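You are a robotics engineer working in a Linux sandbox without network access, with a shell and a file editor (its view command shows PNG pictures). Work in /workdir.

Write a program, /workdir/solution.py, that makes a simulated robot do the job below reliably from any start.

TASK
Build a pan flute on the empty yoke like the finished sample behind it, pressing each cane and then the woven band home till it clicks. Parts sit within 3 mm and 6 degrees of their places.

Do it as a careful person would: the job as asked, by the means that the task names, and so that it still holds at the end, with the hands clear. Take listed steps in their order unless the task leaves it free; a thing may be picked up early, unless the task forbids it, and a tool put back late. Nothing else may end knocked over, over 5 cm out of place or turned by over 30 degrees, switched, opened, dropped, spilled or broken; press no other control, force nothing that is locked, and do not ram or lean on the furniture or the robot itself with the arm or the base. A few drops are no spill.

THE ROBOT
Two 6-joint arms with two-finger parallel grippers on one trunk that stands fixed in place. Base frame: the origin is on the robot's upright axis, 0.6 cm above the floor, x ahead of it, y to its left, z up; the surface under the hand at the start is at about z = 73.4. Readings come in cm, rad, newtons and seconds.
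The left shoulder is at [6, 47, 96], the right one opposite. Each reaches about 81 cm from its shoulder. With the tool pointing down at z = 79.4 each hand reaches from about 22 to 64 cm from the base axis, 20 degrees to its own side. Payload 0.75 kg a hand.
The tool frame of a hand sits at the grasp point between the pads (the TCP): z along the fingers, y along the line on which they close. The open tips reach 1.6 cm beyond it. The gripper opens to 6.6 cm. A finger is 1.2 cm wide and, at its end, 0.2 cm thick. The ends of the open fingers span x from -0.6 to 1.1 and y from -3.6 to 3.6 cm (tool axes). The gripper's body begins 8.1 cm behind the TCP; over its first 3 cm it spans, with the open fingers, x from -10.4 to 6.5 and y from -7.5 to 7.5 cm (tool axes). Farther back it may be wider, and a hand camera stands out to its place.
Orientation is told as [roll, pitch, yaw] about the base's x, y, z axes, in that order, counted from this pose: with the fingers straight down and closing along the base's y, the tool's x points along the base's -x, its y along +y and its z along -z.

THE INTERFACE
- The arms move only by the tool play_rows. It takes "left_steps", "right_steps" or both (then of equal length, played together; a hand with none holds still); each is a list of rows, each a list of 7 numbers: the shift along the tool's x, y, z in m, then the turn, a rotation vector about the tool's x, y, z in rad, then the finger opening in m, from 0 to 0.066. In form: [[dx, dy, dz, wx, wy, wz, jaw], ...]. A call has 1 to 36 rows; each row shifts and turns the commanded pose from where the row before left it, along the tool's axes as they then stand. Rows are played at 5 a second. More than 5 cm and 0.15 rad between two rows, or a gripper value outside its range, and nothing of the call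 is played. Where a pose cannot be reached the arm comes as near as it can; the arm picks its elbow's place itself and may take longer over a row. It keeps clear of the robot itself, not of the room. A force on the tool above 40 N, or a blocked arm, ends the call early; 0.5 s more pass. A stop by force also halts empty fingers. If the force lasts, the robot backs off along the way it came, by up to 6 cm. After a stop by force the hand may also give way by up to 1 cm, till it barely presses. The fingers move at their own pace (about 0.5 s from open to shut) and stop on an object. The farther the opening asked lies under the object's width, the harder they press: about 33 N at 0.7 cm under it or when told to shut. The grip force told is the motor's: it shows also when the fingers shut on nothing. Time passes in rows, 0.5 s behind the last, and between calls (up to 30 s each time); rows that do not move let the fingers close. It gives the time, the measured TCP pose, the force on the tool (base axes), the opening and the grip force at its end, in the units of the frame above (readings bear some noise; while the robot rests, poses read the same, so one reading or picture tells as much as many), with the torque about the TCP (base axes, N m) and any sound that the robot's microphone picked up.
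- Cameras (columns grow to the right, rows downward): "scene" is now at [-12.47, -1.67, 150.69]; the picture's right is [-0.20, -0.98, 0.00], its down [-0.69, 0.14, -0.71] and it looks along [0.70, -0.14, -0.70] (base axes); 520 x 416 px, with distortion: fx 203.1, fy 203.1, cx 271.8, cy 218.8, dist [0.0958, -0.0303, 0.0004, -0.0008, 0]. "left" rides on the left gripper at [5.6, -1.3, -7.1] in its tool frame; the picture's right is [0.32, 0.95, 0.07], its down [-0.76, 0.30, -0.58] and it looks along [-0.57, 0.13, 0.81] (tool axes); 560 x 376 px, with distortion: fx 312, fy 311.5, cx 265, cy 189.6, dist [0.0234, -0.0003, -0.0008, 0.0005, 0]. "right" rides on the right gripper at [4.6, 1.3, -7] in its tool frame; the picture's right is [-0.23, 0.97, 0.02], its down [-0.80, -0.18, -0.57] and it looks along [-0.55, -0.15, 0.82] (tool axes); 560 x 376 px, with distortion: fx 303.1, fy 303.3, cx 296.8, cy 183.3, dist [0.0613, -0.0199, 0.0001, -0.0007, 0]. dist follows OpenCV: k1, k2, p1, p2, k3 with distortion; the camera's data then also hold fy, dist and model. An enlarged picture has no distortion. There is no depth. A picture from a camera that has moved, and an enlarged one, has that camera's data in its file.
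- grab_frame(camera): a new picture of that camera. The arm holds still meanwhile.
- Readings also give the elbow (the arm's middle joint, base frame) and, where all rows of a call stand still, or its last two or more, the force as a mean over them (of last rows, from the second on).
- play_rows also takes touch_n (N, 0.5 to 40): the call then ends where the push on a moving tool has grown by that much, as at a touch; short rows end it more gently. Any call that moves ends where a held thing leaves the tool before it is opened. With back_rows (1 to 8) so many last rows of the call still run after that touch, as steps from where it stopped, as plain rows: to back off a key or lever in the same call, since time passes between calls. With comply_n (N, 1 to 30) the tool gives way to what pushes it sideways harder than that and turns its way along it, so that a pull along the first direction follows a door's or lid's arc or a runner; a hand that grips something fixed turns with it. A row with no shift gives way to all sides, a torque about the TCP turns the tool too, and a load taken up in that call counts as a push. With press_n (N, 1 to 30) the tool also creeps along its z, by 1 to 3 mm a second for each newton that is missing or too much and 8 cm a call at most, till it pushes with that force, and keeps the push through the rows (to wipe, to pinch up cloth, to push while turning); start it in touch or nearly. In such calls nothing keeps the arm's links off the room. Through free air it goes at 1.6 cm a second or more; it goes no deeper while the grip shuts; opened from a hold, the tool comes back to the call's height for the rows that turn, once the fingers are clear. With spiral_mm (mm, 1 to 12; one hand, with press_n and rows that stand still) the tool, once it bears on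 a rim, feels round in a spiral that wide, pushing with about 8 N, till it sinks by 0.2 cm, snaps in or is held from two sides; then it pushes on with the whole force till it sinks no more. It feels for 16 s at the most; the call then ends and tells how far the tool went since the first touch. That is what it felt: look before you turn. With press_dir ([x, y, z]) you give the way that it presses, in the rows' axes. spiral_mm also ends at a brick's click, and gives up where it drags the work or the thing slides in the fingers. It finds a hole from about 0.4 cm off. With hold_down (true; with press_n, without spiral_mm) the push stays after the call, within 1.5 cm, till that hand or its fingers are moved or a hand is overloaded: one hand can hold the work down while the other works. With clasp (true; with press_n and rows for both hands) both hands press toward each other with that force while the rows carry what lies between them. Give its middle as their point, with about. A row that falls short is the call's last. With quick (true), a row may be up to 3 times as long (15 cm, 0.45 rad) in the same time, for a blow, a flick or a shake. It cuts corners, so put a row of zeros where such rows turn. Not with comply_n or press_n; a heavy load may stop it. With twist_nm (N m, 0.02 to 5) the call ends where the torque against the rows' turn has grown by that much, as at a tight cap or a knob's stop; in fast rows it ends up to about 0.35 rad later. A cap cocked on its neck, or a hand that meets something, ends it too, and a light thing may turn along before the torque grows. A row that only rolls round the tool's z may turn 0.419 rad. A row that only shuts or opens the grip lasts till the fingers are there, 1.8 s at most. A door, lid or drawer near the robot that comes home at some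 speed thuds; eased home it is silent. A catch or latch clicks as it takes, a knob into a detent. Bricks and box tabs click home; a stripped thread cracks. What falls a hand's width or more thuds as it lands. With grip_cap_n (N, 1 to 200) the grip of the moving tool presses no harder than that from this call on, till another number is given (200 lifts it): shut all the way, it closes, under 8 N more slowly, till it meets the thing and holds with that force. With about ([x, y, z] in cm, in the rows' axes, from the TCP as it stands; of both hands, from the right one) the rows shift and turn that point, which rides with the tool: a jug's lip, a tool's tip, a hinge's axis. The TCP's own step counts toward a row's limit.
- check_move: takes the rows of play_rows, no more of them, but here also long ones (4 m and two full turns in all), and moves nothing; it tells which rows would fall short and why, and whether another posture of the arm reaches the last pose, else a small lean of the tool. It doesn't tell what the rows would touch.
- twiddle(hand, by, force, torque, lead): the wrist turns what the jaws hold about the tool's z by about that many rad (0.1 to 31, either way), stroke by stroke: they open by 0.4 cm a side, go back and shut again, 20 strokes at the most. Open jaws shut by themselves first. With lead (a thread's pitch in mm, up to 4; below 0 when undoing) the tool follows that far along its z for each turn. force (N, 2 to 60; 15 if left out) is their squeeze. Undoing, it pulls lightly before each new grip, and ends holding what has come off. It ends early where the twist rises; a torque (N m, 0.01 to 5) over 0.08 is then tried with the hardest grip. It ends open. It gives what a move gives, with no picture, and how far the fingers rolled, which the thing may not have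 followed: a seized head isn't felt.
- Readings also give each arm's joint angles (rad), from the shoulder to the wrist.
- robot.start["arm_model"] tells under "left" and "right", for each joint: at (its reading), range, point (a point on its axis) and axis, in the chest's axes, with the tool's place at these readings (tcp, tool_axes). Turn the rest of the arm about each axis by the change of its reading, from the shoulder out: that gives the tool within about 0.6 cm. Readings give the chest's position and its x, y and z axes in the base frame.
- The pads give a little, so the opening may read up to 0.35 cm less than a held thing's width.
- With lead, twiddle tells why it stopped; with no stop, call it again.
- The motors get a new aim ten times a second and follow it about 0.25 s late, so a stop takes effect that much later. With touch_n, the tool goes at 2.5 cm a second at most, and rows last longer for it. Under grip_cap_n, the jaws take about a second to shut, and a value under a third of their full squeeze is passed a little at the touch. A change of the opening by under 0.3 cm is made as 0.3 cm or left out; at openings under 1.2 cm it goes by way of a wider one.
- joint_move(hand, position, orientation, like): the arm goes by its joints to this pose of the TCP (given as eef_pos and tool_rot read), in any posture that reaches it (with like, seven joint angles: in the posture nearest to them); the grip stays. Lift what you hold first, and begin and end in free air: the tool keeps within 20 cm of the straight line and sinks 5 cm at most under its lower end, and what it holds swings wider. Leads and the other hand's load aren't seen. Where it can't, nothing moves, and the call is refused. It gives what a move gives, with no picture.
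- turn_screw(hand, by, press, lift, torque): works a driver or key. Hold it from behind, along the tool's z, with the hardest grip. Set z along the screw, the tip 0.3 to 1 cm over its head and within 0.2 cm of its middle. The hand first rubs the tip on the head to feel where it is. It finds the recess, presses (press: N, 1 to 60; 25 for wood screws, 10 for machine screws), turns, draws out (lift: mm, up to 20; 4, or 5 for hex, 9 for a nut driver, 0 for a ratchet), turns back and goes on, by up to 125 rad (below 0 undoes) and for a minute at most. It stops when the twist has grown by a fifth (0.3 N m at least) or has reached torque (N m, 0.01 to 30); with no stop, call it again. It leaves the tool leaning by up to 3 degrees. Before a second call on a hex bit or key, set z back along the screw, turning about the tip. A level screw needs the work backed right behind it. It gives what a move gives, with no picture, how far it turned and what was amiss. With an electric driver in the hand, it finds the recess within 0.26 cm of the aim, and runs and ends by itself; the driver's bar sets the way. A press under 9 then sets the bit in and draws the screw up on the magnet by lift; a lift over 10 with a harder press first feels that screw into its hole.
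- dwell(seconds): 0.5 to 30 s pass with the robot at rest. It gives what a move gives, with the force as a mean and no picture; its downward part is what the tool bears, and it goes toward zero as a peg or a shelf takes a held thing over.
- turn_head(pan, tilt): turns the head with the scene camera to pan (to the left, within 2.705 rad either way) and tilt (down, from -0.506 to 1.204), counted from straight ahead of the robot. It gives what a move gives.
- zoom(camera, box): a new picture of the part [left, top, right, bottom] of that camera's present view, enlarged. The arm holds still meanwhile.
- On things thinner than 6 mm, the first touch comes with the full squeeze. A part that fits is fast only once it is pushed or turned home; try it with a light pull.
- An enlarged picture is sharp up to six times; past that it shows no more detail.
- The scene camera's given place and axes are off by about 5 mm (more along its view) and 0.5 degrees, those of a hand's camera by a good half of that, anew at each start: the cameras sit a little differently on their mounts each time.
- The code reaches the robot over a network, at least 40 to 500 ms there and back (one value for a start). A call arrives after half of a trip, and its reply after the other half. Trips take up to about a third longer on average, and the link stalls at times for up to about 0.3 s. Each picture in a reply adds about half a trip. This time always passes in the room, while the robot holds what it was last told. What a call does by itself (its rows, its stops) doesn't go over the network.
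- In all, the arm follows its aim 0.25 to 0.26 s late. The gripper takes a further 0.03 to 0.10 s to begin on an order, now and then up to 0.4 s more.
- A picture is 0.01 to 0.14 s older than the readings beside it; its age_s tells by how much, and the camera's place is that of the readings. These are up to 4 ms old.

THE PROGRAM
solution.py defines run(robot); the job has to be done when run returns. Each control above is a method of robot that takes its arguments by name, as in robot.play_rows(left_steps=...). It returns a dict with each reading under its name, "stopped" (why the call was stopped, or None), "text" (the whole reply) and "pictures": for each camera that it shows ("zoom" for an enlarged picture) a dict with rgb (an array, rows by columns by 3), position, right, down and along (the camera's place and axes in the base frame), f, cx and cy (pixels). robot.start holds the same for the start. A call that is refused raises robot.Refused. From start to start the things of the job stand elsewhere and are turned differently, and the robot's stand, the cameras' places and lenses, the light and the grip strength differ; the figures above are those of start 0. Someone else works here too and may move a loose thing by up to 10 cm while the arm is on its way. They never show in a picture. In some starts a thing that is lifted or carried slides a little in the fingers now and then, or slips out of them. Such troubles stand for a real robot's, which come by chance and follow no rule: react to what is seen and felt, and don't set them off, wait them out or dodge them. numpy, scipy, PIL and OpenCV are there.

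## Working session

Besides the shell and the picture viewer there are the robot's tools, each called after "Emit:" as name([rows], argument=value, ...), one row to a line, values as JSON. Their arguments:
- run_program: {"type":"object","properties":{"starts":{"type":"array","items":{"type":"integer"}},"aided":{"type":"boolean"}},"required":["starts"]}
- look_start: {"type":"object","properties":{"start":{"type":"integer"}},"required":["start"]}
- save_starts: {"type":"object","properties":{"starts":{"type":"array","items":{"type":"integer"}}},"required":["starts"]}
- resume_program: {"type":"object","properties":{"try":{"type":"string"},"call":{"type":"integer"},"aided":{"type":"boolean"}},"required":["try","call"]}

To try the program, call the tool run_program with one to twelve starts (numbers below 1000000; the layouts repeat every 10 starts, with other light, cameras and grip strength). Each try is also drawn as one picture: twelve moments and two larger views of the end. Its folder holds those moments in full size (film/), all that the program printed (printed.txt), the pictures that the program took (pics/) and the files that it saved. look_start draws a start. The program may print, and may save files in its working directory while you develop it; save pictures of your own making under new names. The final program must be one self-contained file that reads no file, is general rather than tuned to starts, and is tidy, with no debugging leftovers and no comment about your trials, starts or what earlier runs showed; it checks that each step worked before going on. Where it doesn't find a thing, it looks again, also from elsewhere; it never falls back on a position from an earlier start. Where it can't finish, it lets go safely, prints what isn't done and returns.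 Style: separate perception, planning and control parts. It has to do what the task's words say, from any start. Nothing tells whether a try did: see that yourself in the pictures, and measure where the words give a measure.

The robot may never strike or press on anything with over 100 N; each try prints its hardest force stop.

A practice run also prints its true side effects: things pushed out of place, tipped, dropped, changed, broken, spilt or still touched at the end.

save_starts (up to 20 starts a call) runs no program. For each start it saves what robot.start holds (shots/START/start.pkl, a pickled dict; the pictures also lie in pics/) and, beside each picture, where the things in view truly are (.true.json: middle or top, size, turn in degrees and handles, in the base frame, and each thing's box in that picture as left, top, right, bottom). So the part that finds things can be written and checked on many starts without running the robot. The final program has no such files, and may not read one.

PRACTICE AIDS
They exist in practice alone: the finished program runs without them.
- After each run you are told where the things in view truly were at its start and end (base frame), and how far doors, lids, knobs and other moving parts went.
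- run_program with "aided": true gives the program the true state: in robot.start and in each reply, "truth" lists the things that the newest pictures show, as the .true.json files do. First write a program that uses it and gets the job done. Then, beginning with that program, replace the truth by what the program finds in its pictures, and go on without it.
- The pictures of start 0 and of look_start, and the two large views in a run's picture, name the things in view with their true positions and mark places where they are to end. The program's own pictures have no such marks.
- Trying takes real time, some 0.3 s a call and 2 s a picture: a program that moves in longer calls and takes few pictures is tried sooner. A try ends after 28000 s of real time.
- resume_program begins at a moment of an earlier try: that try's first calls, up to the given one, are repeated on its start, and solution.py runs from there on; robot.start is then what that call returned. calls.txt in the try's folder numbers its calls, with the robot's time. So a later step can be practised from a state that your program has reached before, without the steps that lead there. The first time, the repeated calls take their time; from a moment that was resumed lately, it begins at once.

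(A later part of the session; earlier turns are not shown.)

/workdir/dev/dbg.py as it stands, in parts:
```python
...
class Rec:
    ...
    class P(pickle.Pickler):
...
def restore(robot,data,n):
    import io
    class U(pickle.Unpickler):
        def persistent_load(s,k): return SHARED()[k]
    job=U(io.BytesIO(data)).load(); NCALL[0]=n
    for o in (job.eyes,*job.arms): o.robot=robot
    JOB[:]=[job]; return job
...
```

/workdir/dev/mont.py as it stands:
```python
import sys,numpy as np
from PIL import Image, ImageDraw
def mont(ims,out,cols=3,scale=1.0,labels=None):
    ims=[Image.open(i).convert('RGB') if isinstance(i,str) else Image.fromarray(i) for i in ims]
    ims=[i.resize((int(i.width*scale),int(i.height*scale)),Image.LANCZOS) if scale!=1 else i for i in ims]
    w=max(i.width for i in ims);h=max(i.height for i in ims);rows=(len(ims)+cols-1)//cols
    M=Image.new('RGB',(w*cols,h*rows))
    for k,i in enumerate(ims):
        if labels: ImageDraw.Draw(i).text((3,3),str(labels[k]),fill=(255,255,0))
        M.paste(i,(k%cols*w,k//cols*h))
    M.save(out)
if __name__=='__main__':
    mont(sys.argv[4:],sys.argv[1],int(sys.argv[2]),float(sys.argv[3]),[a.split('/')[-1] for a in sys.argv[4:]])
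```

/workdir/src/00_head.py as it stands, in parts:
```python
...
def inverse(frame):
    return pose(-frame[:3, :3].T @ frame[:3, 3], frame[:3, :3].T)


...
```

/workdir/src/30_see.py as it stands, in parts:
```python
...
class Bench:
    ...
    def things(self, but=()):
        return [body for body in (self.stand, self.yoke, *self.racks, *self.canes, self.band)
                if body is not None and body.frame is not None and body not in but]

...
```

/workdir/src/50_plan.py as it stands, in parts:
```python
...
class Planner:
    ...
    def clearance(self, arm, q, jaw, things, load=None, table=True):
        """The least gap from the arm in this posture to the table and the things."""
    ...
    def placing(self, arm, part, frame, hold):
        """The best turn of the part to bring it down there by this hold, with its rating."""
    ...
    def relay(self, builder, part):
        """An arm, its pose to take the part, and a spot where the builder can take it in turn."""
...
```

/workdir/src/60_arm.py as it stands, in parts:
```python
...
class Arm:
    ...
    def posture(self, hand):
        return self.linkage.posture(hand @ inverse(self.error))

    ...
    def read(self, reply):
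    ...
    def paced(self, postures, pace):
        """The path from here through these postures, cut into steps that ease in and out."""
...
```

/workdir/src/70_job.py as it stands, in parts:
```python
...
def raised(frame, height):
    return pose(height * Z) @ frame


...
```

```bash
cd /workdir; grep "WATCH\|TEXT" runs/014_start0/dbg.txt | head -5 | cut -c1-120; grep "WATCH\|PRESS\|INSP\|transfer\|> travel" runs/014_start25/dbg.txt | sed -n 11,62p | cut -c1-130
cat > dev/off.py <<'EOF'
import os
os.makedirs('/tmp/off',exist_ok=True); os.chdir('/tmp/off')
exec(open('/workdir/dev/tools.py').read())
exec(open('/workdir/dev/dbg.py').read())
def log(*a): print(*a)
class Fake: clock=0
def load(pattern):
    f=sorted(glob.glob('/workdir/runs/'+pattern))[-1]; return restore(Fake(),open(f,'rb').read(),0)
EOF
cat > /tmp/k.py <<'EOF'
exec(open('/workdir/dev/off.py').read())
job=load('014_start7/snap*red.pkl'); b=job.bench; P=job.planner; part=b.canes[0]
r,(arm,hand,spot)=P.relay(job.builder,part)
arm.q=arm.posture(raised(hand,4.5)); arm.load=part; arm.held=inverse(hand)@part.frame; arm.width=1.7
sp=job.placing(arm,spot); g=arm.posture(raised(sp,2.5)@inverse(arm.held)); print(sp[:3,3],arm.q,g)
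th=b.things([part])
for up in (0.25,0.45):
    l=np.array([0,-up,0,0,0,0]); print(np.array([P.clearance(arm,q,1.7,th,part) for q in [arm.q]+arm.paced([arm.q+l,g+l,g],3)]).round(1))
EOF
python3 /tmp/k.py
```

```text
[44]    WATCH mm [13.91  1.44 63.67] tilt [ 0.2  -0.12] yaw 90.1 pinch [-0.   0.2 10.6] f 16
[48]    WATCH mm [-2.67 -1.47 42.38] tilt [ 4.39 -7.72] yaw 90.0 pinch [ 0.1  0.2 10.6] f 19
[51]    WATCH mm [ 2.29  4.27 41.42] tilt [ 3.52 -8.49] yaw 89.3 pinch [ 0.1  0.2 10.7] f 22
[54]    WATCH mm [-2.12  1.67 46.52] tilt [ 4.33 -8.32] yaw 89.8 pinch [ 0.1  0.2 10.7] f 25
[58]    WATCH mm [-1.69  0.48 36.98] tilt [-0.84  0.99] yaw 89.9 pinch [ 0.   0.2 10.5] f 28
[35]    transfer left purple cane none
[35]    transfer left purple cane 0.63 at [ 0.  -0.   7.5] lean 60 az 30 q [ 1.03  0.86  1.42 -1.06  1.22  2.27]
[35]    transfer left purple cane none
[35]    transfer right purple cane 0.40 at [ 0.  -0.   7.5] lean 70 az 60 q [ 0.21  0.86  1.54  1.86  0.84 -2.41]
[35]    transfer left purple cane 0.63 at [-0.   0.   7.5] lean 60 az 50 q [ 0.92  0.84  1.45 -0.93  1.38  2.37]
[35]    transfer left purple cane none
[35]    transfer right purple cane none
[35]    transfer left purple cane 0.58 at [0.  0.  7.5] lean 60 az -80 q [ 0.81  1.02  1.07  1.55  0.48 -1.69]
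[35]    transfer left purple cane none
[35]    transfer right purple cane 0.89 at [ 0.  -0.   7.5] lean 60 az 70 q [ 0.19  0.87  1.36  1.39  0.86 -2.05]
[35] > travel right   t=84
[40] > travel right  t=98
[42]    WATCH mm [ 162.45 -140.44   16.46] tilt [-0.11 -0.78] yaw 130.5 pinch [0.  0.4 7.5] f 13
[47]    transfer left purple cane 0.58 at [0.  0.  7.5] lean 60 az -79 q [ 0.81  1.02  1.06  1.52  0.48 -1.67]
[47] > travel left   t=112
[47] > travel right  t=112
[56] > travel left  t=137
[57] > travel right  t=141
[61]    WATCH mm [-13.74   1.56  70.17] tilt [-0.66 -0.03] yaw 150.1 pinch [ 0.2 -0.1  7.7] f 19
[65]    WATCH mm [ 0.99  3.48 44.59] tilt [-4.35 -8.4 ] yaw 150.3 pinch [ 0.2 -0.2  7.8] f 22
[68]    WATCH mm [-0.71  0.59 41.04] tilt [-3.71 -7.74] yaw 150.1 pinch [ 0.2 -0.2  7.7] f 25
[72]    WATCH mm [-0.21  1.07 24.89] tilt [ 0.07 -0.76] yaw 150.0 pinch [ 0.2 -0.2  7.7] f 28
[78]    PRESS calls 4 moved [-0.1   1.22 -3.21]
[82]    INSPECT purple cane [-0.95  0.99  0.38] tilt [ 0.61 -0.06] f 31
[82]    transfer left blue cane none
[82]    transfer left blue cane 0.51 at [ 0.  -0.   8.6] lean 50 az 40 q [ 0.98  0.85  1.27 -0.81  1.3   2.14]
[82]    transfer left blue cane none
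[82]    transfer right blue cane 0.45 at [ 0.  -0.   8.6] lean 50 az 0 q [ 0.75  0.9   1.14 -1.07  0.65  1.46]
[82]    transfer left blue cane 0.51 at [ 0.  -0.   8.6] lean 50 az 60 q [ 0.86  0.82  1.34 -0.71  1.42  2.3 ]
[82]    transfer left blue cane none
[82]    transfer right blue cane none
[82]    transfer left blue cane 0.51 at [ 0.  -0.   8.6] lean 50 az -80 q [ 0.83  1.01  0.94  0.96  0.54 -1.1 ]
[82]    transfer left blue cane none
[82]    transfer right blue cane 0.74 at [ 0.  -0.   7.8] lean 60 az 0 q [ 0.78  0.93  1.24 -1.51  0.66  1.89]
[82] > travel right   t=185
[88] > travel right  t=201
[90]    WATCH mm [ 182.49 -137.51   18.43] tilt [-0.5  -1.28] yaw -179.7 pinch [ 0.3 -0.   7.9] f 34
[96]    transfer left blue cane 0.51 at [-0.   0.   8.6] lean 50 az -80 q [ 0.83  1.01  0.94  0.95  0.54 -1.09]
[96] > travel left   t=221
[96] > travel right  t=221
[103] > travel left  t=240
[104] > travel right  t=244
[108]    WATCH mm [-14.35  -5.01  65.08] tilt [-0.42  1.11] yaw 179.8 pinch [-0.1 -0.2  8.7] f 40
[112]    WATCH mm [ 2.05  0.42 44.86] tilt [-3.91 -8.11] yaw 179.7 pinch [-0.  -0.3  8.6] f 43
[116]    WATCH mm [ 0.05  1.13 26.58] tilt [-0.26 -0.92] yaw 179.7 pinch [-0.  -0.3  8.6] f 46
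[121]    PRESS calls 3 moved [ 0.99 -0.01 -1.59]
[125]    INSPECT blue cane [-0.2   0.12  0.86] tilt [0.32 0.65] f 49
[125]    transfer left teal cane none
[125]    transfer left teal cane 0.63 at [ 0.  -0.   9.8] lean 60 az 30 q [ 1.03  0.81  1.43 -1.05  1.24  2.23]
[125]    transfer left teal cane none
[125]    transfer right teal cane 0.48 at [ 0.  -0.   9.8] lean 50 az 70 q [ 0.33  0.84  1.24  1.05  0.75 -1.64]
[125]    transfer left teal cane 0.63 at [ 0.  -0.   9.8] lean 60 az 50 q [ 0.92  0.79  1.46 -0.92  1.4   2.34]
   transfer right red cane 0.94 at [-0.   0.   7.8] lean 60 az -18 q [ 1.22  0.8   1.47 -1.17  1.21  2.18]
   transfer left red cane 0.78 at [0.  0.  7.8] lean 70 az 2 q [ 0.95  0.88  1.44 -1.72  0.91  2.25]
[39.51 -6.7  74.7 ] [ 0.95  0.78  1.45 -1.66  0.9   2.14] [ 0.82  0.8   1.52  1.94  0.71 -2.34]
[1.8 1.9 2.5 2.2 2.1 3.9 4.  4.  4.  4.  3.5 3.  3.3 4.  4.  4.  4.  4.  4.  4.  4.  4.  4.  4.  4.  4.  4.  4.  4.  4.  4.  4.  4.  4.  4.  4.  4.  4.  4.  4.  4.  4.  4.  4.  4.  4.  4.  4.  4.  3.  2. ]
[1.8 1.9 2.5 2.2 2.1 3.9 4.  4.  4.  4.  4.  4.  4.  4.  4.  4.  4.  4.  4.  4.  4.  4.  4.  4.  4.  4.  4.  4.  4.  4.  4.  4.  4.  4.  4.  4.  4.  4.  4.  4.  4.  4.  4.  4.  4.  4.  4.  4.  4.  4.  4.  4.  4.  4.
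 4.  4.  4.  3.  2. ]
```

```bash
cd /workdir && wc -l src/*.py dev/*.py && cat src/00_head.py src/10_parts.py src/15_hand.py
```

```text
  181 src/00_head.py
   38 src/10_parts.py
   46 src/15_hand.py
  222 src/20_fit.py
  238 src/30_see.py
   93 src/40_kin.py
  188 src/50_plan.py
  149 src/60_arm.py
  196 src/70_job.py
   38 dev/base.py
   62 dev/bundle.py
   88 dev/dbg.py
   12 dev/exp_common.py
   30 dev/fingers.py
   13 dev/mont.py
    8 dev/off.py
   16 dev/rec.py
    9 dev/t_all.py
   29 dev/t_tilt.py
   22 dev/tools.py
 1678 total
"""Builds a pan flute: seven canes go into the yoke, then the woven band goes over them.

Lengths are in cm, angles in rad and forces in N. A pose is a 4 x 4 matrix in the base frame.
"""
import functools
import itertools
import re

import cv2
import numpy as np
from scipy.optimize import linear_sum_assignment
from scipy.spatial.transform import Rotation

# ======================================================================================
# Geometry
# ======================================================================================

X, Y, Z = np.eye(3)
DEG = np.pi / 180


def unit(v):
    return v / np.maximum(np.linalg.norm(v, axis=-1, keepdims=True), 1e-12)


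def spin(vector):
    return Rotation.from_rotvec(vector).as_matrix()


def spin_of(matrix):
    return Rotation.from_matrix(matrix).as_rotvec()


def angle_between(a, b):
    return float(np.arccos(np.clip(unit(a) @ unit(b), -1, 1)))


def align(a, b):
    """The smallest rotation that turns direction a into direction b."""
    return spin(unit(np.cross(a, b)) * angle_between(a, b))


def pose(place=(0, 0, 0), axes=np.eye(3)):
    result = np.eye(4)
    result[:3, :3], result[:3, 3] = axes, place
    return result


def inverse(frame):
    return pose(-frame[:3, :3].T @ frame[:3, 3], frame[:3, :3].T)


def carry(frame, points):
    return np.asarray(points, float) @ frame[:3, :3].T + frame[:3, 3]


def offset(a, b):
    """The shift and the turn that lead from pose a to pose b, in base axes."""
    return np.r_[b[:3, 3] - a[:3, 3], spin_of(b[:3, :3] @ a[:3, :3].T)]


def turn_about(point, axes):
    """The motion that applies a rotation about a fixed point."""
    return pose(point - axes @ point, axes)


def skew(v):
    return np.cross(np.eye(3), v)


class Shape:
    """A rigid body in its own frame.

    boxes: (low corner, high corner); posts: upright cones (x, y, z0, z1, r0, r1);
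    rings: level circles on its surface (x, y, z, r); lines: other edges (from, to).
    """

    def __init__(self, boxes=(), posts=(), rings=(), lines=(), spacing=0.3):
        self.boxes = [(np.minimum(a, b), np.maximum(a, b)) for a, b in boxes]
        self.posts, self.spacing = list(posts), spacing
        lines, rings = list(lines), list(rings)
        for low, high in self.boxes:
            corners = np.array(list(itertools.product(*zip(low, high))))
            lines += [(corners[i], corners[i | bit])
                      for i in range(8) for bit in (1, 2, 4) if not i & bit]
        for x, y, z0, z1, r0, r1 in self.posts:
            rings += [ring for ring in ((x, y, z0, r0), (x, y, z1, r1)) if ring not in rings]
        self.edges = [self._line(*line) for line in lines] + [self._ring(*ring) for ring in rings]
        self.points = np.vstack(self.edges)[:, :3]
        self.low, self.high = self.points.min(0), self.points.max(0)

    def _line(self, a, b):
        a, b = np.array(a, float), np.array(b, float)
        count = max(1, round(np.linalg.norm(b - a) / self.spacing))
        steps = (np.arange(count)[:, None] + 0.5) / count
        return np.hstack([a + steps * (b - a), np.tile(unit(b - a), (count, 1))])

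    def _ring(self, x, y, z, r):
        turns = np.linspace(0, 2 * np.pi, max(10, round(7 * r / self.spacing)), endpoint=False)
        outward = np.column_stack([np.cos(turns), np.sin(turns), 0 * turns])
        return np.hstack([(x, y, z) + r * outward, np.cross(Z, outward)])

    def outline(self, eye):
        """Points on all edges and silhouettes for an eye there, and their directions."""
        edges = list(self.edges)
        for x, y, z0, z1, r0, r1 in self.posts:
            slope = (r1 - r0) / (z1 - z0)
            cosine = (r0 + slope * (eye[2] - z0)) / max(np.hypot(eye[0] - x, eye[1] - y), 1e-6)
            for side in (-1, 1) if abs(cosine) < 1 else ():
                turn = np.arctan2(eye[1] - y, eye[0] - x) + side * np.arccos(cosine)
                outward = np.array([np.cos(turn), np.sin(turn), 0])
                edges.append(self._line((x, y, z0) + r0 * outward, (x, y, z1) + r1 * outward))
        return np.hsplit(np.vstack(edges), 2)

    def hides(self, points, eye, skin=0.015):
        """Which of the points the body hides from the eye."""
        ray = eye - points
        ray[np.abs(ray) < 1e-9] = 1e-9
        hidden = np.zeros(len(points), bool)

        def crosses(low, high):
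            a, b = (low + skin - points) / ray, (high - skin - points) / ray
            return np.maximum(np.minimum(a, b).max(1), 0) < np.minimum(np.maximum(a, b).min(1), 1)

        if not crosses(self.low, self.high).any():
            return hidden
        for box in self.boxes:
            hidden |= crosses(*box)
        for x, y, z0, z1, r0, r1 in self.posts:
            a, b = (z0 + skin - points[:, 2]) / ray[:, 2], (z1 - skin - points[:, 2]) / ray[:, 2]
            enter, leave = np.maximum(np.minimum(a, b), 0), np.minimum(np.maximum(a, b), 1)
            slope = (r1 - r0) / (z1 - z0)
            offset, radius = points[:, :2] - (x, y), r0 - skin + slope * (points[:, 2] - z0)
            square = (ray[:, :2] ** 2).sum(1) - (slope * ray[:, 2]) ** 2
            linear = (offset * ray[:, :2]).sum(1) - radius * slope * ray[:, 2]
            constant = (offset ** 2).sum(1) - radius ** 2
            for t in (enter, leave, np.clip(-linear / (square + 1e-12), enter, leave)):
                hidden |= (enter < leave) & ((square * t + 2 * linear) * t + constant < 0)
        return hidden

    def distance(self, points):
        """How far each point lies outside the body; negative inside."""
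        gaps = [np.maximum(low - points, points - high) for low, high in self.boxes]
        for x, y, z0, z1, r0, r1 in self.posts:
            gaps.append(np.column_stack([np.hypot(points[:, 0] - x, points[:, 1] - y) - max(r0, r1),
                                         np.maximum(z0 - points[:, 2], points[:, 2] - z1)]))
        return np.min([np.linalg.norm(np.maximum(gap, 0), axis=1) + np.minimum(gap.max(1), 0)
                       for gap in gaps], axis=0)


class Body:
    """A shape at a pose."""

    def __init__(self, shape, frame=None, name=""):
        self.shape, self.frame, self.name = shape, frame, name

    def at(self, frame):
        return Body(self.shape, frame, self.name)

    @property
    def middle(self):
        return carry(self.frame, (self.shape.low + self.shape.high) / 2)

    @property
    def corners(self):
        return carry(self.frame, list(itertools.product(*zip(self.shape.low, self.shape.high))))

    def spine(self, count=9):
        """Points along the body's longest axis, and its radius round them."""
        half = (self.shape.high - self.shape.low) / 2
        radius, way = np.median(half), self.frame[:3, half.argmax()]
        return self.middle + np.linspace(-1, 1, count)[:, None] * (half.max() - 0.6 * radius) * way, radius

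    def hides(self, points, eye):
        local = inverse(self.frame)
        return self.shape.hides(carry(local, points), carry(local, eye))

    def distance(self, points):
        return self.shape.distance(carry(inverse(self.frame), points))


# ======================================================================================
# The parts. Their frames have x along the row of holes, from wide to narrow, and z up.
# ======================================================================================

CANE_NAMES = ("red", "orange", "yellow", "green", "teal", "blue", "purple")
CANE_LENGTHS = (16.5, 14.7, 13.1, 12.3, 11.0, 9.8, 8.7)
CANE_RADII = (0.95, 0.91, 0.87, 0.83, 0.79, 0.75, 0.71)
HOLES = (-6.36, -4.0, -1.72, 0.48, 2.6, 4.64, 6.6)
COLLAR_LOW, COLLAR_HIGH = 3.6, 4.3
YOKE_LOW, YOKE_TOP, BAND_SEAT, PEG_TOP, PEG_X = 3.1, 4.4, 5.1, 6.3, 8.5
BAND_HEIGHT, BAND_WIDTH = 1.6, 3.0
RACK_TOP, RACK_FLOOR, RACK_PITCH = 2.6, 0.5, 5.2
SIDES = (-1, 1)

STAND = Shape(
    boxes=[((-13, -3.5, 0), (13, 3.5, 0.68))]
    + [((s * 7.92, -2.38, 0.68), (s * 10.5, 2.38, YOKE_LOW)) for s in SIDES]
    + [((s * 9.6, -2.38, YOKE_LOW), (s * 10.5, 2.38, 4.1)) for s in SIDES]
    + [((s * 7.92, t * 1.6, YOKE_LOW), (s * 9.6, t * 2.38, 4.1)) for s in SIDES for t in SIDES],
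    rings=[(s * 11.9, 0, 0.68, 0.38) for s in SIDES])
YOKE = Shape(
    boxes=[((-9.5, -1.49, YOKE_LOW), (9.5, 1.49, YOKE_TOP))],
    posts=[(s * PEG_X, 0, *part) for s in SIDES for part in
           ((YOKE_TOP, BAND_SEAT, 0.64, 0.64), (BAND_SEAT, 6.05, 0.34, 0.34), (6.05, PEG_TOP, 0.34, 0.15))],
    rings=[(x, 0, YOKE_TOP, r + 0.03) for x, r in zip(HOLES, CANE_RADII)], spacing=0.22)
RACK = Shape(boxes=[((-10.5, -2.5, 0), (10.5, 2.5, RACK_TOP))],
             rings=[(s * 9.7, s * 1.7, RACK_TOP, 0.38) for s in SIDES])
BAND = Shape(
    boxes=[((-9.5, -BAND_WIDTH / 2, 0), (9.5, BAND_WIDTH / 2, BAND_HEIGHT))],
    rings=[(x, 0, z, r + 0.055) for x, r in zip(HOLES, CANE_RADII) for z in (0, BAND_HEIGHT)]
    + [(s * PEG_X, 0, z, 0.37) for s in SIDES for z in (0, BAND_HEIGHT)], spacing=0.22)
CANES = [Shape(posts=[(0, 0, 0, COLLAR_LOW, r, r),
                      (0, 0, COLLAR_LOW, COLLAR_HIGH, r + 0.2, r + 0.2),
                      (0, 0, COLLAR_HIGH, length - 0.24, r, r),
                      (0, 0, length - 0.24, length, r, r - 0.22)], spacing=0.15)
         for length, r in zip(CANE_LENGTHS, CANE_RADII)]


# ======================================================================================
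# The gripper, in its tool frame
# ======================================================================================

OPEN = 6.6
TIP = np.array([0.34, 0.0, 1.6])
PINCH = np.array([0.3, 0.0, 0.7])
# Cross-sections of a finger: z, least x, greatest x, inner and outer face beyond the opening.
FINGER = np.array([(1.6, -0.14, 0.82, 0.0, 0.25), (-1.4, -1.2, 1.44, 0.28, 1.49),
                   (-4.3, -2.5, 2.1, 0.65, 2.8), (-5.5, -3.0, 3.1, 0.8, 2.9),
                   (-7.2, -2.1, 2.1, 0.9, 2.9)])
PALM = [((-2.1, -7.5, -10.2), (3.1, 7.5, -7.2)), ((-3.8, -1.6, -13.6), (1.4, 1.6, -8.6)),
        ((-11.4, -2.6, -14.2), (-3.8, 2.6, -9.6)), ((-2.8, -2.8, -20.0), (2.8, 2.8, -13.6))]
FOREARM = Shape(posts=[(0, 0, -3, 33, 3.5, 3.5)], spacing=3)


def finger_section(z):
    return [np.interp(-z, -FINGER[:, 0], FINGER[:, k]) for k in range(1, 5)]


def finger_points(jaw, side, levels):
    return np.array([(x, side * (jaw / 2 + y), z) for z in levels
                     for cut in [finger_section(z)] for x in cut[:2] for y in cut[2:]])


def fingertip_shape(jaw):
    """The edges of the fingertips that stand out in the hand's own camera."""
    lines = []
    for side in SIDES:
        corners = finger_points(jaw - 0.03, side, FINGER[:2, 0])
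        lines += [corners[[0, 2]], corners[[3, 7]], corners[[0, 4]]]
    return Shape(lines=lines, spacing=0.1)


@functools.cache
def hand_shape(jaw, camera):
    """Boxes round the fingers, the palm and a camera at that place."""
    boxes = PALM + [(np.subtract(camera, 1.0), np.add(camera, 1.0))]
    for front, back in itertools.pairwise((1.6, 0.8, 0.0, -1.4, -3.0, -4.5, -7.2)):
        low, high, _, outer = finger_section(max(back, -5.5))
        inner = finger_section(front)[2]
        boxes += [((low, side * (jaw / 2 + inner), back), (high, side * (jaw / 2 + outer), front))
                  for side in SIDES]
    return Shape(boxes, spacing=1.2)
```

```bash
cd /workdir && cat src/20_fit.py src/30_see.py
```

```text
# ======================================================================================
# Perception: laying the edges of known shapes on pictures
# ======================================================================================

class View:
    """An undistorted picture with its camera.

    blind: marks the pixels that tell nothing; screens: the bodies that may hide others in it.
    """

    BINS = 12

    def __init__(self, picture):
        self.focal = np.array([picture["f"], picture.get("fy", picture["f"])], float)
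        self.centre = np.array([picture["cx"], picture["cy"]], float)
        axes = np.column_stack([picture[axis] for axis in ("right", "down", "along")])
        self.frame = pose(picture["position"], spin(spin_of(axes)))
        self.rgb = np.asarray(picture["rgb"], np.float32)
        self.size = np.array(self.rgb.shape[1::-1])
        self.lens = np.array(picture.get("dist", np.zeros(5)), float)
        if self.lens.any():
            matrix = np.diag([*self.focal, 1.0])
            matrix[:2, 2] = self.centre
            maps = cv2.initUndistortRectifyMap(matrix, self.lens, None, matrix,
                                               self.rgb.shape[1::-1], cv2.CV_32FC1)
            self.rgb = cv2.remap(self.rgb, *maps, cv2.INTER_CUBIC, borderMode=cv2.BORDER_REPLICATE)
        self.smooth = cv2.GaussianBlur(self.rgb, (0, 0), 0.9)
        self.slopes = [cv2.Scharr(self.smooth, -1, *order) / 32 for order in ((1, 0), (0, 1))]
        strength = np.sqrt((self.slopes[0] ** 2 + self.slopes[1] ** 2).sum(2))
        self.faint = float(np.clip(3.5 * np.percentile(strength, 35), 2.5, 7.0))
        self.blind, self.screens = np.zeros(self.rgb.shape[:2], np.uint8), []
        self._gaps = None

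    @property
    def eye(self):
        return self.frame[:3, 3]

    def project(self, points):
        local = (points - self.eye) @ self.frame[:3, :3]
        return self.centre + self.focal * local[..., :2] / np.maximum(local[..., 2:], 0.3)

    def raw_pixels(self, points):
        """Where the points lie in the camera's own, distorted picture."""
        flat = np.clip((self.project(points) - self.centre) / self.focal, -1.4, 1.4)
        r2 = (flat ** 2).sum(-1, keepdims=True)
        return self.centre + self.focal * flat * (1 + self.lens[0] * r2 + self.lens[1] * r2 ** 2)

    def cells(self, pixels):
        whole = np.clip(np.rint(pixels), 0, self.size - 1).astype(int)
        return whole[..., 1], whole[..., 0]

    def shows(self, pixels):
        inside = ((pixels > 3) & (pixels < self.size - 4)).all(-1)
        return inside & (self.blind[self.cells(pixels)] == 0)

    @staticmethod
    def sample(image, pixels):
        return cv2.remap(image, pixels.astype(np.float32), None, cv2.INTER_CUBIC)

    def edge_gaps(self):
        """For each direction, the distance of each pixel from an edge that runs that way."""
        if self._gaps is None:
            dx, dy = self.slopes
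            xx, yy, xy = (dx * dx).sum(2), (dy * dy).sum(2), (dx * dy).sum(2)
            across, strength = 0.5 * np.arctan2(2 * xy, xx - yy), 50 * np.sqrt(xx + yy)
            edges = cv2.Canny(np.int16(strength * np.cos(across)), np.int16(strength * np.sin(across)),
                              50 * self.faint, 90 * self.faint, L2gradient=True) > 0
            edges &= self.blind == 0
            edges[[0, -1]] = edges[:, [0, -1]] = False
            runs = (np.abs(np.cos(across - k * np.pi / self.BINS)) < 0.3 for k in range(self.BINS))
            self._gaps = np.array([cv2.distanceTransform(np.uint8(~(edges & run)), cv2.DIST_L2, 3)
                                   for run in runs])
            self._gaps[:, [0, -1]] = self._gaps[:, :, [0, -1]] = 99
        return self._gaps

    def edges_near(self, pixels, normals, reach):
        """Offset along each normal to the likeliest edge within reach, and how clear it is."""
        steps = np.arange(-np.ceil(reach) - 1, np.ceil(reach) + 1.1, 0.5)
        track = pixels[:, None] + steps[:, None] * normals[:, None]
        profile = np.linalg.norm(sum(self.sample(slope, track) * normals[:, None, [k]]
                                     for k, slope in enumerate(self.slopes)), axis=2)
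        before, here, after = profile[:, :-2], profile[:, 1:-1], profile[:, 2:]
        peaks = (here >= before) & (here > after) & (here > self.faint)
        clarity = peaks * here / (here + self.faint)
        best = np.arange(len(pixels)), (clarity * np.exp(-(steps[1:-1] / reach) ** 2)).argmax(1)
        bend = np.minimum(before[best] - 2 * here[best] + after[best], -1e-6)
        fine = np.clip(0.25 * (before[best] - after[best]) / bend, -0.5, 0.5)
        return steps[1:-1][best[1]] + fine, clarity[best]


class Doubt:
    """How far a pose may be off: the covariance of a shift and a turn about a pivot."""

    def __init__(self, pivot, shift, turn, axes=np.eye(3)):
        self.pivot = np.array(pivot, float)
        root = np.kron(np.eye(2), axes) * np.r_[np.ones(3) * shift, np.ones(3) * turn]
        self.spread = root @ root.T + 1e-10 * np.eye(6)

    def __add__(self, other):
        lever = np.eye(6)
        lever[:3, 3:] = skew(other.pivot - self.pivot)
        total = Doubt(self.pivot, 0, 0)
        total.spread = self.spread + lever @ other.spread @ lever.T
        return total

    def motion(self, step):
        return pose(step[:3]) @ turn_about(self.pivot, spin(step[3:]))


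class Fit:
    """Finds the rigid motion that lays the edges of some bodies on those in the views.

    motion: what takes the bodies from where they were expected to where they are seen.
    counts, support: for each view, how many edge points show and what share was found.
    """

    def __init__(self, bodies, views, doubt, tries=4000):
        self.bodies, self.views, self.doubt = bodies, views, doubt
        starts = [np.zeros(6)] + (self._search(tries) if tries else [])
        rough = max((self._settle(step, (5, 3, 2)) for step in starts), key=lambda found: found[0])
        self.score, self.step, self.support, self.spread = self._settle(rough[1], (2.5, 1.8, 1.5))
        self.motion = doubt.motion(self.step)
        self.frame = self.motion @ bodies[0].frame
        self.counts = [len(self._visible(view, self.step)[0]) for view in views]

    def error_at(self, point):
        """The standard error of the fitted place of a point of the bodies, by its worst way."""
        lever = np.hstack([np.eye(3), skew(self.doubt.pivot + self.step[:3] - point)])
        return float(np.sqrt(np.linalg.eigvalsh(lever @ self.spread @ lever.T)[-1]))

    def _visible(self, view, step):
        """Edge points and directions, before the motion, that the view shows after it."""
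        motion = self.doubt.motion(step)
        moved = [body.at(motion @ body.frame) for body in self.bodies]
        outlines = [body.shape.outline(carry(inverse(body.frame), view.eye)) for body in moved]
        points = np.vstack([carry(body.frame, p) for body, (p, _) in zip(moved, outlines)])
        runs = np.vstack([t @ body.frame[:3, :3].T for body, (_, t) in zip(moved, outlines)])
        keep = view.shows(view.project(points)) & ((points - view.eye) @ view.frame[:3, 2] > 2)
        points, runs = points[keep], runs[keep]
        for body in moved + [screen for screen in view.screens if screen not in self.bodies]:
            keep = ~body.hides(points, view.eye)
            points, runs = points[keep], runs[keep]
        return carry(inverse(motion), points), runs @ motion[:3, :3]

    def _search(self, tries):
        """A few distinct motions that fit roughly, by annealed random search."""
        random = np.random.default_rng(0)
        root = np.linalg.cholesky(self.doubt.spread)
        samples, stiffness = [], np.zeros((6, 6))
        for view in self.views:
            points, runs = self._visible(view, np.zeros(6))
            if len(points) < 8:
                continue
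            _, normals, rates = self._linearise(view, points, runs, np.zeros(6))
            bins = np.rint(np.arctan2(-normals[:, 0], normals[:, 1]) / np.pi * View.BINS).astype(int) % View.BINS
            rare_first = np.argsort(random.random(len(bins)) * np.bincount(bins)[bins])
            pick = rare_first[:np.clip(len(bins) // 3, 60, 220)]
            samples.append((view, points[pick] - self.doubt.pivot, bins[pick]))
            stiffness += root.T @ rates[pick].T @ rates[pick] @ root / len(pick)
        if not samples:
            return []

        def merit(draws, blur):
            steps = draws @ root.T
            turns = spin(steps[:, 3:]).transpose(0, 2, 1)
            total = -0.002 * (draws ** 2).sum(1)
            for view, arms, bins in samples:
                cells = view.cells(view.project(arms @ turns + self.doubt.pivot + steps[:, None, :3]))
                gaps = np.minimum(view.edge_gaps()[(bins, *cells)], 99)
                total += (1 / (1 + (gaps / blur) ** 2)).mean(1) / len(samples)
            return total

        def leaders(draws, blur, count):
            draws, kept = draws[np.argsort(-merit(draws, blur))], []
            while len(draws) and len(kept) < count:
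                kept.append(draws[0])
                apart = draws - draws[0]
                draws = draws[((apart @ stiffness) * apart).sum(1) > blur ** 2]
            return np.array(kept)

        best = leaders(1.2 * random.normal(size=(tries, 6)), 5.0, 60)
        for reach, blur, count in ((4.0, 4.0, 30), (2.5, 3.0, 12), (1.3, 2.0, 4)):
            wobble = np.linalg.cholesky(np.linalg.inv(stiffness / reach ** 2 + 3 * np.eye(6)))
            draws = np.repeat(best, 1200 // len(best), axis=0)
            draws += random.normal(size=draws.shape) @ wobble.T
            best = leaders(np.vstack([best, draws]), blur, count)
        return list(best @ root.T)

    def _linearise(self, view, points, runs, step):
        """Pixels and normals of edge points, and their travel per unit of further motion."""
        motion = self.doubt.motion(step)
        points, runs = carry(motion, points), runs @ motion[:3, :3].T
        pixels = view.project(points)
        normals = unit(view.project(points + 0.01 * runs) - pixels)[:, ::-1] * (-1, 1)
        rates = np.column_stack([((view.project(points + 1e-3 * axis) - pixels) * normals).sum(1)
                                 for axis in (X, Y, Z)]) / 1e-3
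        arms = points - self.doubt.pivot - step[:3]
        return pixels, normals, np.hstack([rates, np.cross(arms, rates)])

    def _settle(self, step, reaches):
        """Robust least squares on the distances to the nearest edges."""
        prior = np.linalg.inv(self.doubt.spread)
        edges = [self._visible(view, step) for view in self.views]
        for reach in np.repeat(reaches, 3):
            stiffness, pull, support = prior.copy(), -prior @ step, []
            for view, (points, runs) in zip(self.views, edges):
                if len(points) < 8:
                    support.append(0.0)
                    continue
                pixels, normals, rates = self._linearise(view, points, runs, step)
                offsets, clarity = view.edges_near(pixels, normals, reach)
                near = np.maximum(1 - (offsets / reach) ** 2, 0) * view.shows(pixels)
                weights = clarity * near ** 2
                stiffness += rates.T @ (weights[:, None] * rates)
                pull += rates.T @ (weights * offsets)
                support.append(float(np.mean(near * np.minimum(1.4 * clarity, 1))))
            change = np.linalg.solve(stiffness, pull)
            step = np.r_[step[:3] + change[:3], spin_of(spin(change[3:]) @ spin(step[3:]))]
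        score = np.mean(support) - 0.002 * step @ prior @ step
        return score, step, support, np.linalg.inv(stiffness)


# ======================================================================================
# Perception: finding the things
# ======================================================================================

TABLE_ABOUT = 73.4
WORK_AREA = ((18.0, -66.0), (78.0, 66.0))
CELL = 0.5


class Trouble(Exception):
    """A step did not work."""


class Bench:
    """What is known about the things on the table."""

    def __init__(self):
        self.table = TABLE_ABOUT
        self.stand, self.yoke, self.racks = None, None, []
        self.canes = [Body(shape, None, name + " cane") for shape, name in zip(CANES, CANE_NAMES)]
        self.band = Body(BAND, None, "band")
        self.seated = []

    def things(self, but=()):
        return [body for body in (self.stand, self.yoke, *self.racks, *self.canes, self.band)
                if body is not None and body.frame is not None and body not in but]

    def seat(self, part):
        """The pose of a cane or of the band on the finished flute."""
        if part is self.band:
            return self.yoke.frame @ pose(BAND_SEAT * Z)
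        return self.yoke.frame @ pose((HOLES[self.canes.index(part)], 0, YOKE_TOP - COLLAR_LOW))


def corners(frame, low, high):
    return carry(frame, list(itertools.product(*zip(low, high))))


def girth(part):
    """The width of a cane or of the band between the jaws."""
    return BAND_WIDTH if part.shape is BAND else 2 * CANE_RADII[CANES.index(part.shape)]


class Eyes:
    """Takes pictures and keeps the bench up to date. The head camera sets the frame."""

    def __init__(self, robot, bench, arms):
        self.robot, self.bench, self.arms = robot, bench, arms
        self.whole = {name: View(picture) for name, picture in robot.start["pictures"].items()}

    def _zoom(self, camera, points, margin):
        whole = self.whole[camera]
        padded = np.vstack([points + margin * axis for axis in (X, Y, Z, -X, -Y, -Z)])
        pixels = np.clip(whole.raw_pixels(padded), 0, whole.size)
        half = whole.size * np.clip((np.ptp(pixels, axis=0) / whole.size).max(), 1 / 6, 0.94) / 2
        middle = np.clip((pixels.min(0) + pixels.max(0)) / 2, half, whole.size - half)
        box = np.rint(np.r_[middle - half, middle + half]).astype(int).tolist()
        view = View(self.robot.zoom(camera=camera, box=box)["pictures"]["zoom"])
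        view.frame = whole.frame
        return view

    def _screens(self, viewer=None):
        return self.bench.things() + [body for arm in self.arms if arm is not viewer for body in arm.bodies()]

    def from_head(self, points, margin=2.0):
        view = self._zoom("scene", points, margin)
        view.screens = self._screens()
        return view

    def from_hand(self, arm, points=None, margin=1.0):
        """A picture from a hand's camera, all of it or round the points, with its fingers masked."""
        self.whole[arm.name].frame = arm.hand @ arm.camera
        if points is None:
            view = View(self.robot.grab_frame(camera=arm.name)["pictures"][arm.name])
            view.frame = arm.hand @ arm.camera
        else:
            view = self._zoom(arm.name, points, margin)
        for side in SIDES:
            for levels in itertools.pairwise(FINGER[:4, 0]):
                outline = view.project(carry(arm.hand, finger_points(arm.width, side, levels)))
                cv2.fillConvexPoly(view.blind, cv2.convexHull(np.int32(outline)), 1)
        view.blind, view.screens = cv2.dilate(view.blind, np.ones((9, 9), np.uint8)), self._screens(arm)
        return view

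    def mount_camera(self, arm):
        """Corrects the camera's place on the hand by where it sees the open fingertips."""
        view = self.from_hand(arm)
        view.blind[:] = 0
        fit = Fit([Body(fingertip_shape(arm.width), arm.hand)], [view], Doubt(view.eye, 0.25, 0.3 * DEG))
        if fit.support[0] > 0.65:
            arm.camera = inverse(fit.frame) @ view.frame
        return fit.support[0] > 0.65

    def plan_view(self, height):
        """The work area from above, on a level that high over the table, as log colours."""
        (x0, y0), (x1, y1) = WORK_AREA
        grid = np.stack(np.meshgrid(np.arange(x0, x1, CELL), np.arange(y0, y1, CELL),
                                    [self.bench.table + height], indexing="ij"), -1)[:, :, 0]
        view = self.from_head(grid[::10, ::10].reshape(-1, 3))
        return np.log(np.maximum(view.sample(view.smooth, view.project(grid)), 0) + 10)

    def bars(self, mask, length, width, count):
        """Level poses on the table of the bars of that size that fill the mask best."""
        reach = np.arange(-round(length / 2 / CELL) - 4, round(length / 2 / CELL) + 5) * CELL
        offsets = np.stack(np.meshgrid(reach, reach, indexing="ij"), -1)
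        yaws, fills = np.arange(0, np.pi, 3 * DEG), []
        for yaw in yaws:
            beyond = (np.abs(offsets @ spin(yaw * Z)[:2, :2]) - (length / 2, width / 2)).max(-1)
            inside, rim = np.clip(0.5 - beyond / CELL, 0, 1), (beyond > 0.5) & (beyond < 2)
            fills.append(cv2.filter2D(np.float32(mask), -1, inside / inside.sum() - 0.5 * rim / rim.sum()))
        fill, found = np.max(fills, axis=0), []
        places = np.moveaxis(np.indices(mask.shape), 0, -1) * CELL + WORK_AREA[0]
        while len(found) < count and fill.max() > 0.3:
            cell = np.unravel_index(fill.argmax(), fill.shape)
            axes = spin(yaws[np.argmax([one[cell] for one in fills])] * Z)
            found.append(pose((*places[cell], self.bench.table), axes))
            fill[(np.abs((places - places[cell]) @ axes[:2, :2]) < (0.9 * length, 2 * width)).all(-1)] = 0
        return found

    @staticmethod
    def warm(colours):
        """Where a plan view is much warmer in colour than the table."""
        warmth = colours[..., 0] - colours[..., 2]
        return warmth - np.median(warmth) > 0.5 * (np.percentile(warmth, 98.5) - np.median(warmth))

    def find_fixtures(self):
        """Finds the yoke on its stand and the two racks, and levels the head camera by them."""
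        bench, stands, racks = self.bench, [], []
        for guess in self.bars(self.warm(self.plan_view(1.5)), 22, 7, 7):
            view = self.from_head(corners(guess, (-14, -4, 0), (14, 4, 12)), 3.0)
            doubt = Doubt(guess[:3, 3], (1.5, 0.8, 0.1), (0, 0, 3 * DEG), guess[:3, :3]) \
                + Doubt(guess[:3, 3], (0, 0, 1.5), 0.5 * DEG, align(Z, view.eye - guess[:3, 3]))
            rack = Fit([Body(RACK, guess)], [view], doubt, tries=8000)
            stand = Fit([Body(STAND, guess), Body(YOKE, guess)], [view], doubt, tries=8000)
            flipped = guess @ pose(axes=spin(np.pi * Z))
            other = Fit([Body(STAND, flipped), Body(YOKE, flipped)], [view], doubt, tries=8000)
            best = max(rack, stand, other, key=lambda fit: fit.score)
            if best.support[0] > 0.55:
                (racks if best is rack else stands).append((best, view))
            if stands and len(racks) == 2:
                break
        else:
            raise Trouble("the yoke and its two racks were not found")
        fit, view = stands[0]
        level = turn_about(view.eye, align(fit.frame[:3, 2], Z))
        self.whole["scene"].frame = level @ view.frame
        bench.stand, bench.yoke = Body(STAND, level @ fit.frame), Body(YOKE, level @ fit.frame)
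        bench.table, bench.racks = bench.stand.frame[2, 3], []
        for fit, view in racks:
            view.frame, frame = level @ view.frame, level @ fit.frame
            sight = frame[:3, 3] - view.eye
            frame = pose(view.eye + sight * (bench.table - view.eye[2]) / sight[2],
                         align(frame[:3, 2], Z) @ frame[:3, :3])
            doubt = Doubt(frame[:3, 3], (0.2, 0.2, 0.05), (0.1 * DEG, 0.1 * DEG, DEG))
            bench.racks.append(Body(RACK, Fit([Body(RACK, frame)], [view], doubt, tries=0).frame))

    def find_racked(self, canes):
        """Tells by their lengths which of these canes stands in which rack hole."""
        fits = []
        for rack in self.bench.racks:
            view = self.from_head(corners(rack.frame, (-10, -2, 0), (10, 2, 17.5)))
            for offset in np.arange(-3, 4) * RACK_PITCH / 2:
                foot = carry(rack.frame, (offset, 0, RACK_FLOOR))
                doubt = Doubt(foot, (0.1, 0.1, 0.03), (0.6 * DEG, 0.6 * DEG, 0))
                fits.append([Fit([cane.at(pose(foot))], [view], doubt, tries=0) for cane in canes])
        merits = np.array([[(fit.support[0] - 0.45) * fit.counts[0] for fit in row] for row in fits])
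        for hole, k in zip(*linear_sum_assignment(-np.maximum(merits, 0))):
            canes[k].frame = fits[hole][k].frame if fits[hole][k].support[0] > 0.55 else None

    def find_band(self):
        """Finds the band lying on the table, and which way round it is."""
        band, colours = self.bench.band, self.plan_view(BAND_HEIGHT)
        redness = colours[..., 0] - 1.5 * colours[..., 1] + 0.5 * colours[..., 2]
        redness -= np.median(redness)
        band.frame = None
        for guess in self.bars(redness > 0.5 * np.percentile(redness, 99.8), 19, 3, 3):
            view = self.from_head(band.at(guess).corners, 3.0)
            doubt = Doubt(guess[:3, 3], (0.7, 0.7, 0.08), (0.2 * DEG, 0.2 * DEG, 3 * DEG))
            fit = max((Fit([band.at(guess @ pose(axes=spin(turn * Z)))], [view], doubt)
                       for turn in (0, np.pi)), key=lambda fit: fit.score)
            if fit.support[0] > 0.6:
                band.frame = fit.frame
                return
        raise Trouble("the band was not found")

    def find_hand(self, arm, tries=3000):
        """Corrects where the hand is by how its camera sees the bench. Gives the view, and if that worked."""
        view = self.from_hand(arm)
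        fit = Fit(self.bench.things(), [view], arm.linkage.doubt(arm.q), tries)
        found = fit.support[0] > 0.52 and fit.counts[0] > 100
        if found:
            arm.seen_at(inverse(fit.motion) @ arm.hand)
            view.frame = arm.hand @ arm.camera
        return view, found

    def sight(self, arm, part):
        """Finds a part from the hand that is about to take it."""
        view, found = self.find_hand(arm)
        fit = Fit([part], [view], Doubt(part.middle, 0.25 if found else 0.4, DEG))
        if fit.support[0] < 0.5:
            raise Trouble(f"the {part.name} is not where it was")
        part.frame = fit.frame

    def yoke_views(self, watcher, points):
        """Pictures round the points from the head and from a hand, both set right by the stand."""
        views = [self.from_head(points, 2.0), self.from_hand(watcher, points, 1.2)]
        for view in views:
            fit = Fit([self.bench.yoke, self.bench.stand], [view], Doubt(self.bench.yoke.middle, 0.1, 0.2 * DEG), 0)
            view.frame = inverse(fit.motion) @ view.frame
        watcher.seen_at(views[1].frame @ inverse(watcher.camera))
        return views

    def watch(self, arm, watcher=None):
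        """Finds how the load sits in the hand, from the head and, at the yoke, from the other hand too."""
        part = arm.load
        if watcher:
            views = self.yoke_views(watcher, np.vstack([part.corners, part.at(self.bench.seat(part)).corners]))
        else:
            views = [self.from_head(part.corners)]
        for scale, tries in ((1, 3000), (3, 20000)):
            slide = scale * np.array([(0.3, 0.05, 0.3), (0.4 * DEG, 2.5 * DEG, 0.4 * DEG)])
            doubt = Doubt(carry(arm.hand, PINCH), *slide, arm.hand[:3, :3]) + arm.linkage.doubt(arm.q)
            fit = Fit([part], views, doubt, tries)
            if min(fit.support) > 0.55:
                part.frame, arm.held = fit.frame, inverse(arm.hand) @ fit.frame
                return
        raise Trouble(f"the {part.name} is not seen in the hand")

    def inspect(self, part, watcher):
        """Finds a part that was left on the yoke, and gives its pose relative to its seat."""
        seat = self.bench.seat(part)
        fit = Fit([part], self.yoke_views(watcher, part.corners), Doubt(seat[:3, 3], (0.1, 0.1, 0.3), 1.5 * DEG))
        if max(fit.support) < 0.55:
            raise Trouble(f"the {part.name} is not seen on the yoke")
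        part.frame = fit.frame
        return inverse(seat) @ fit.frame
```

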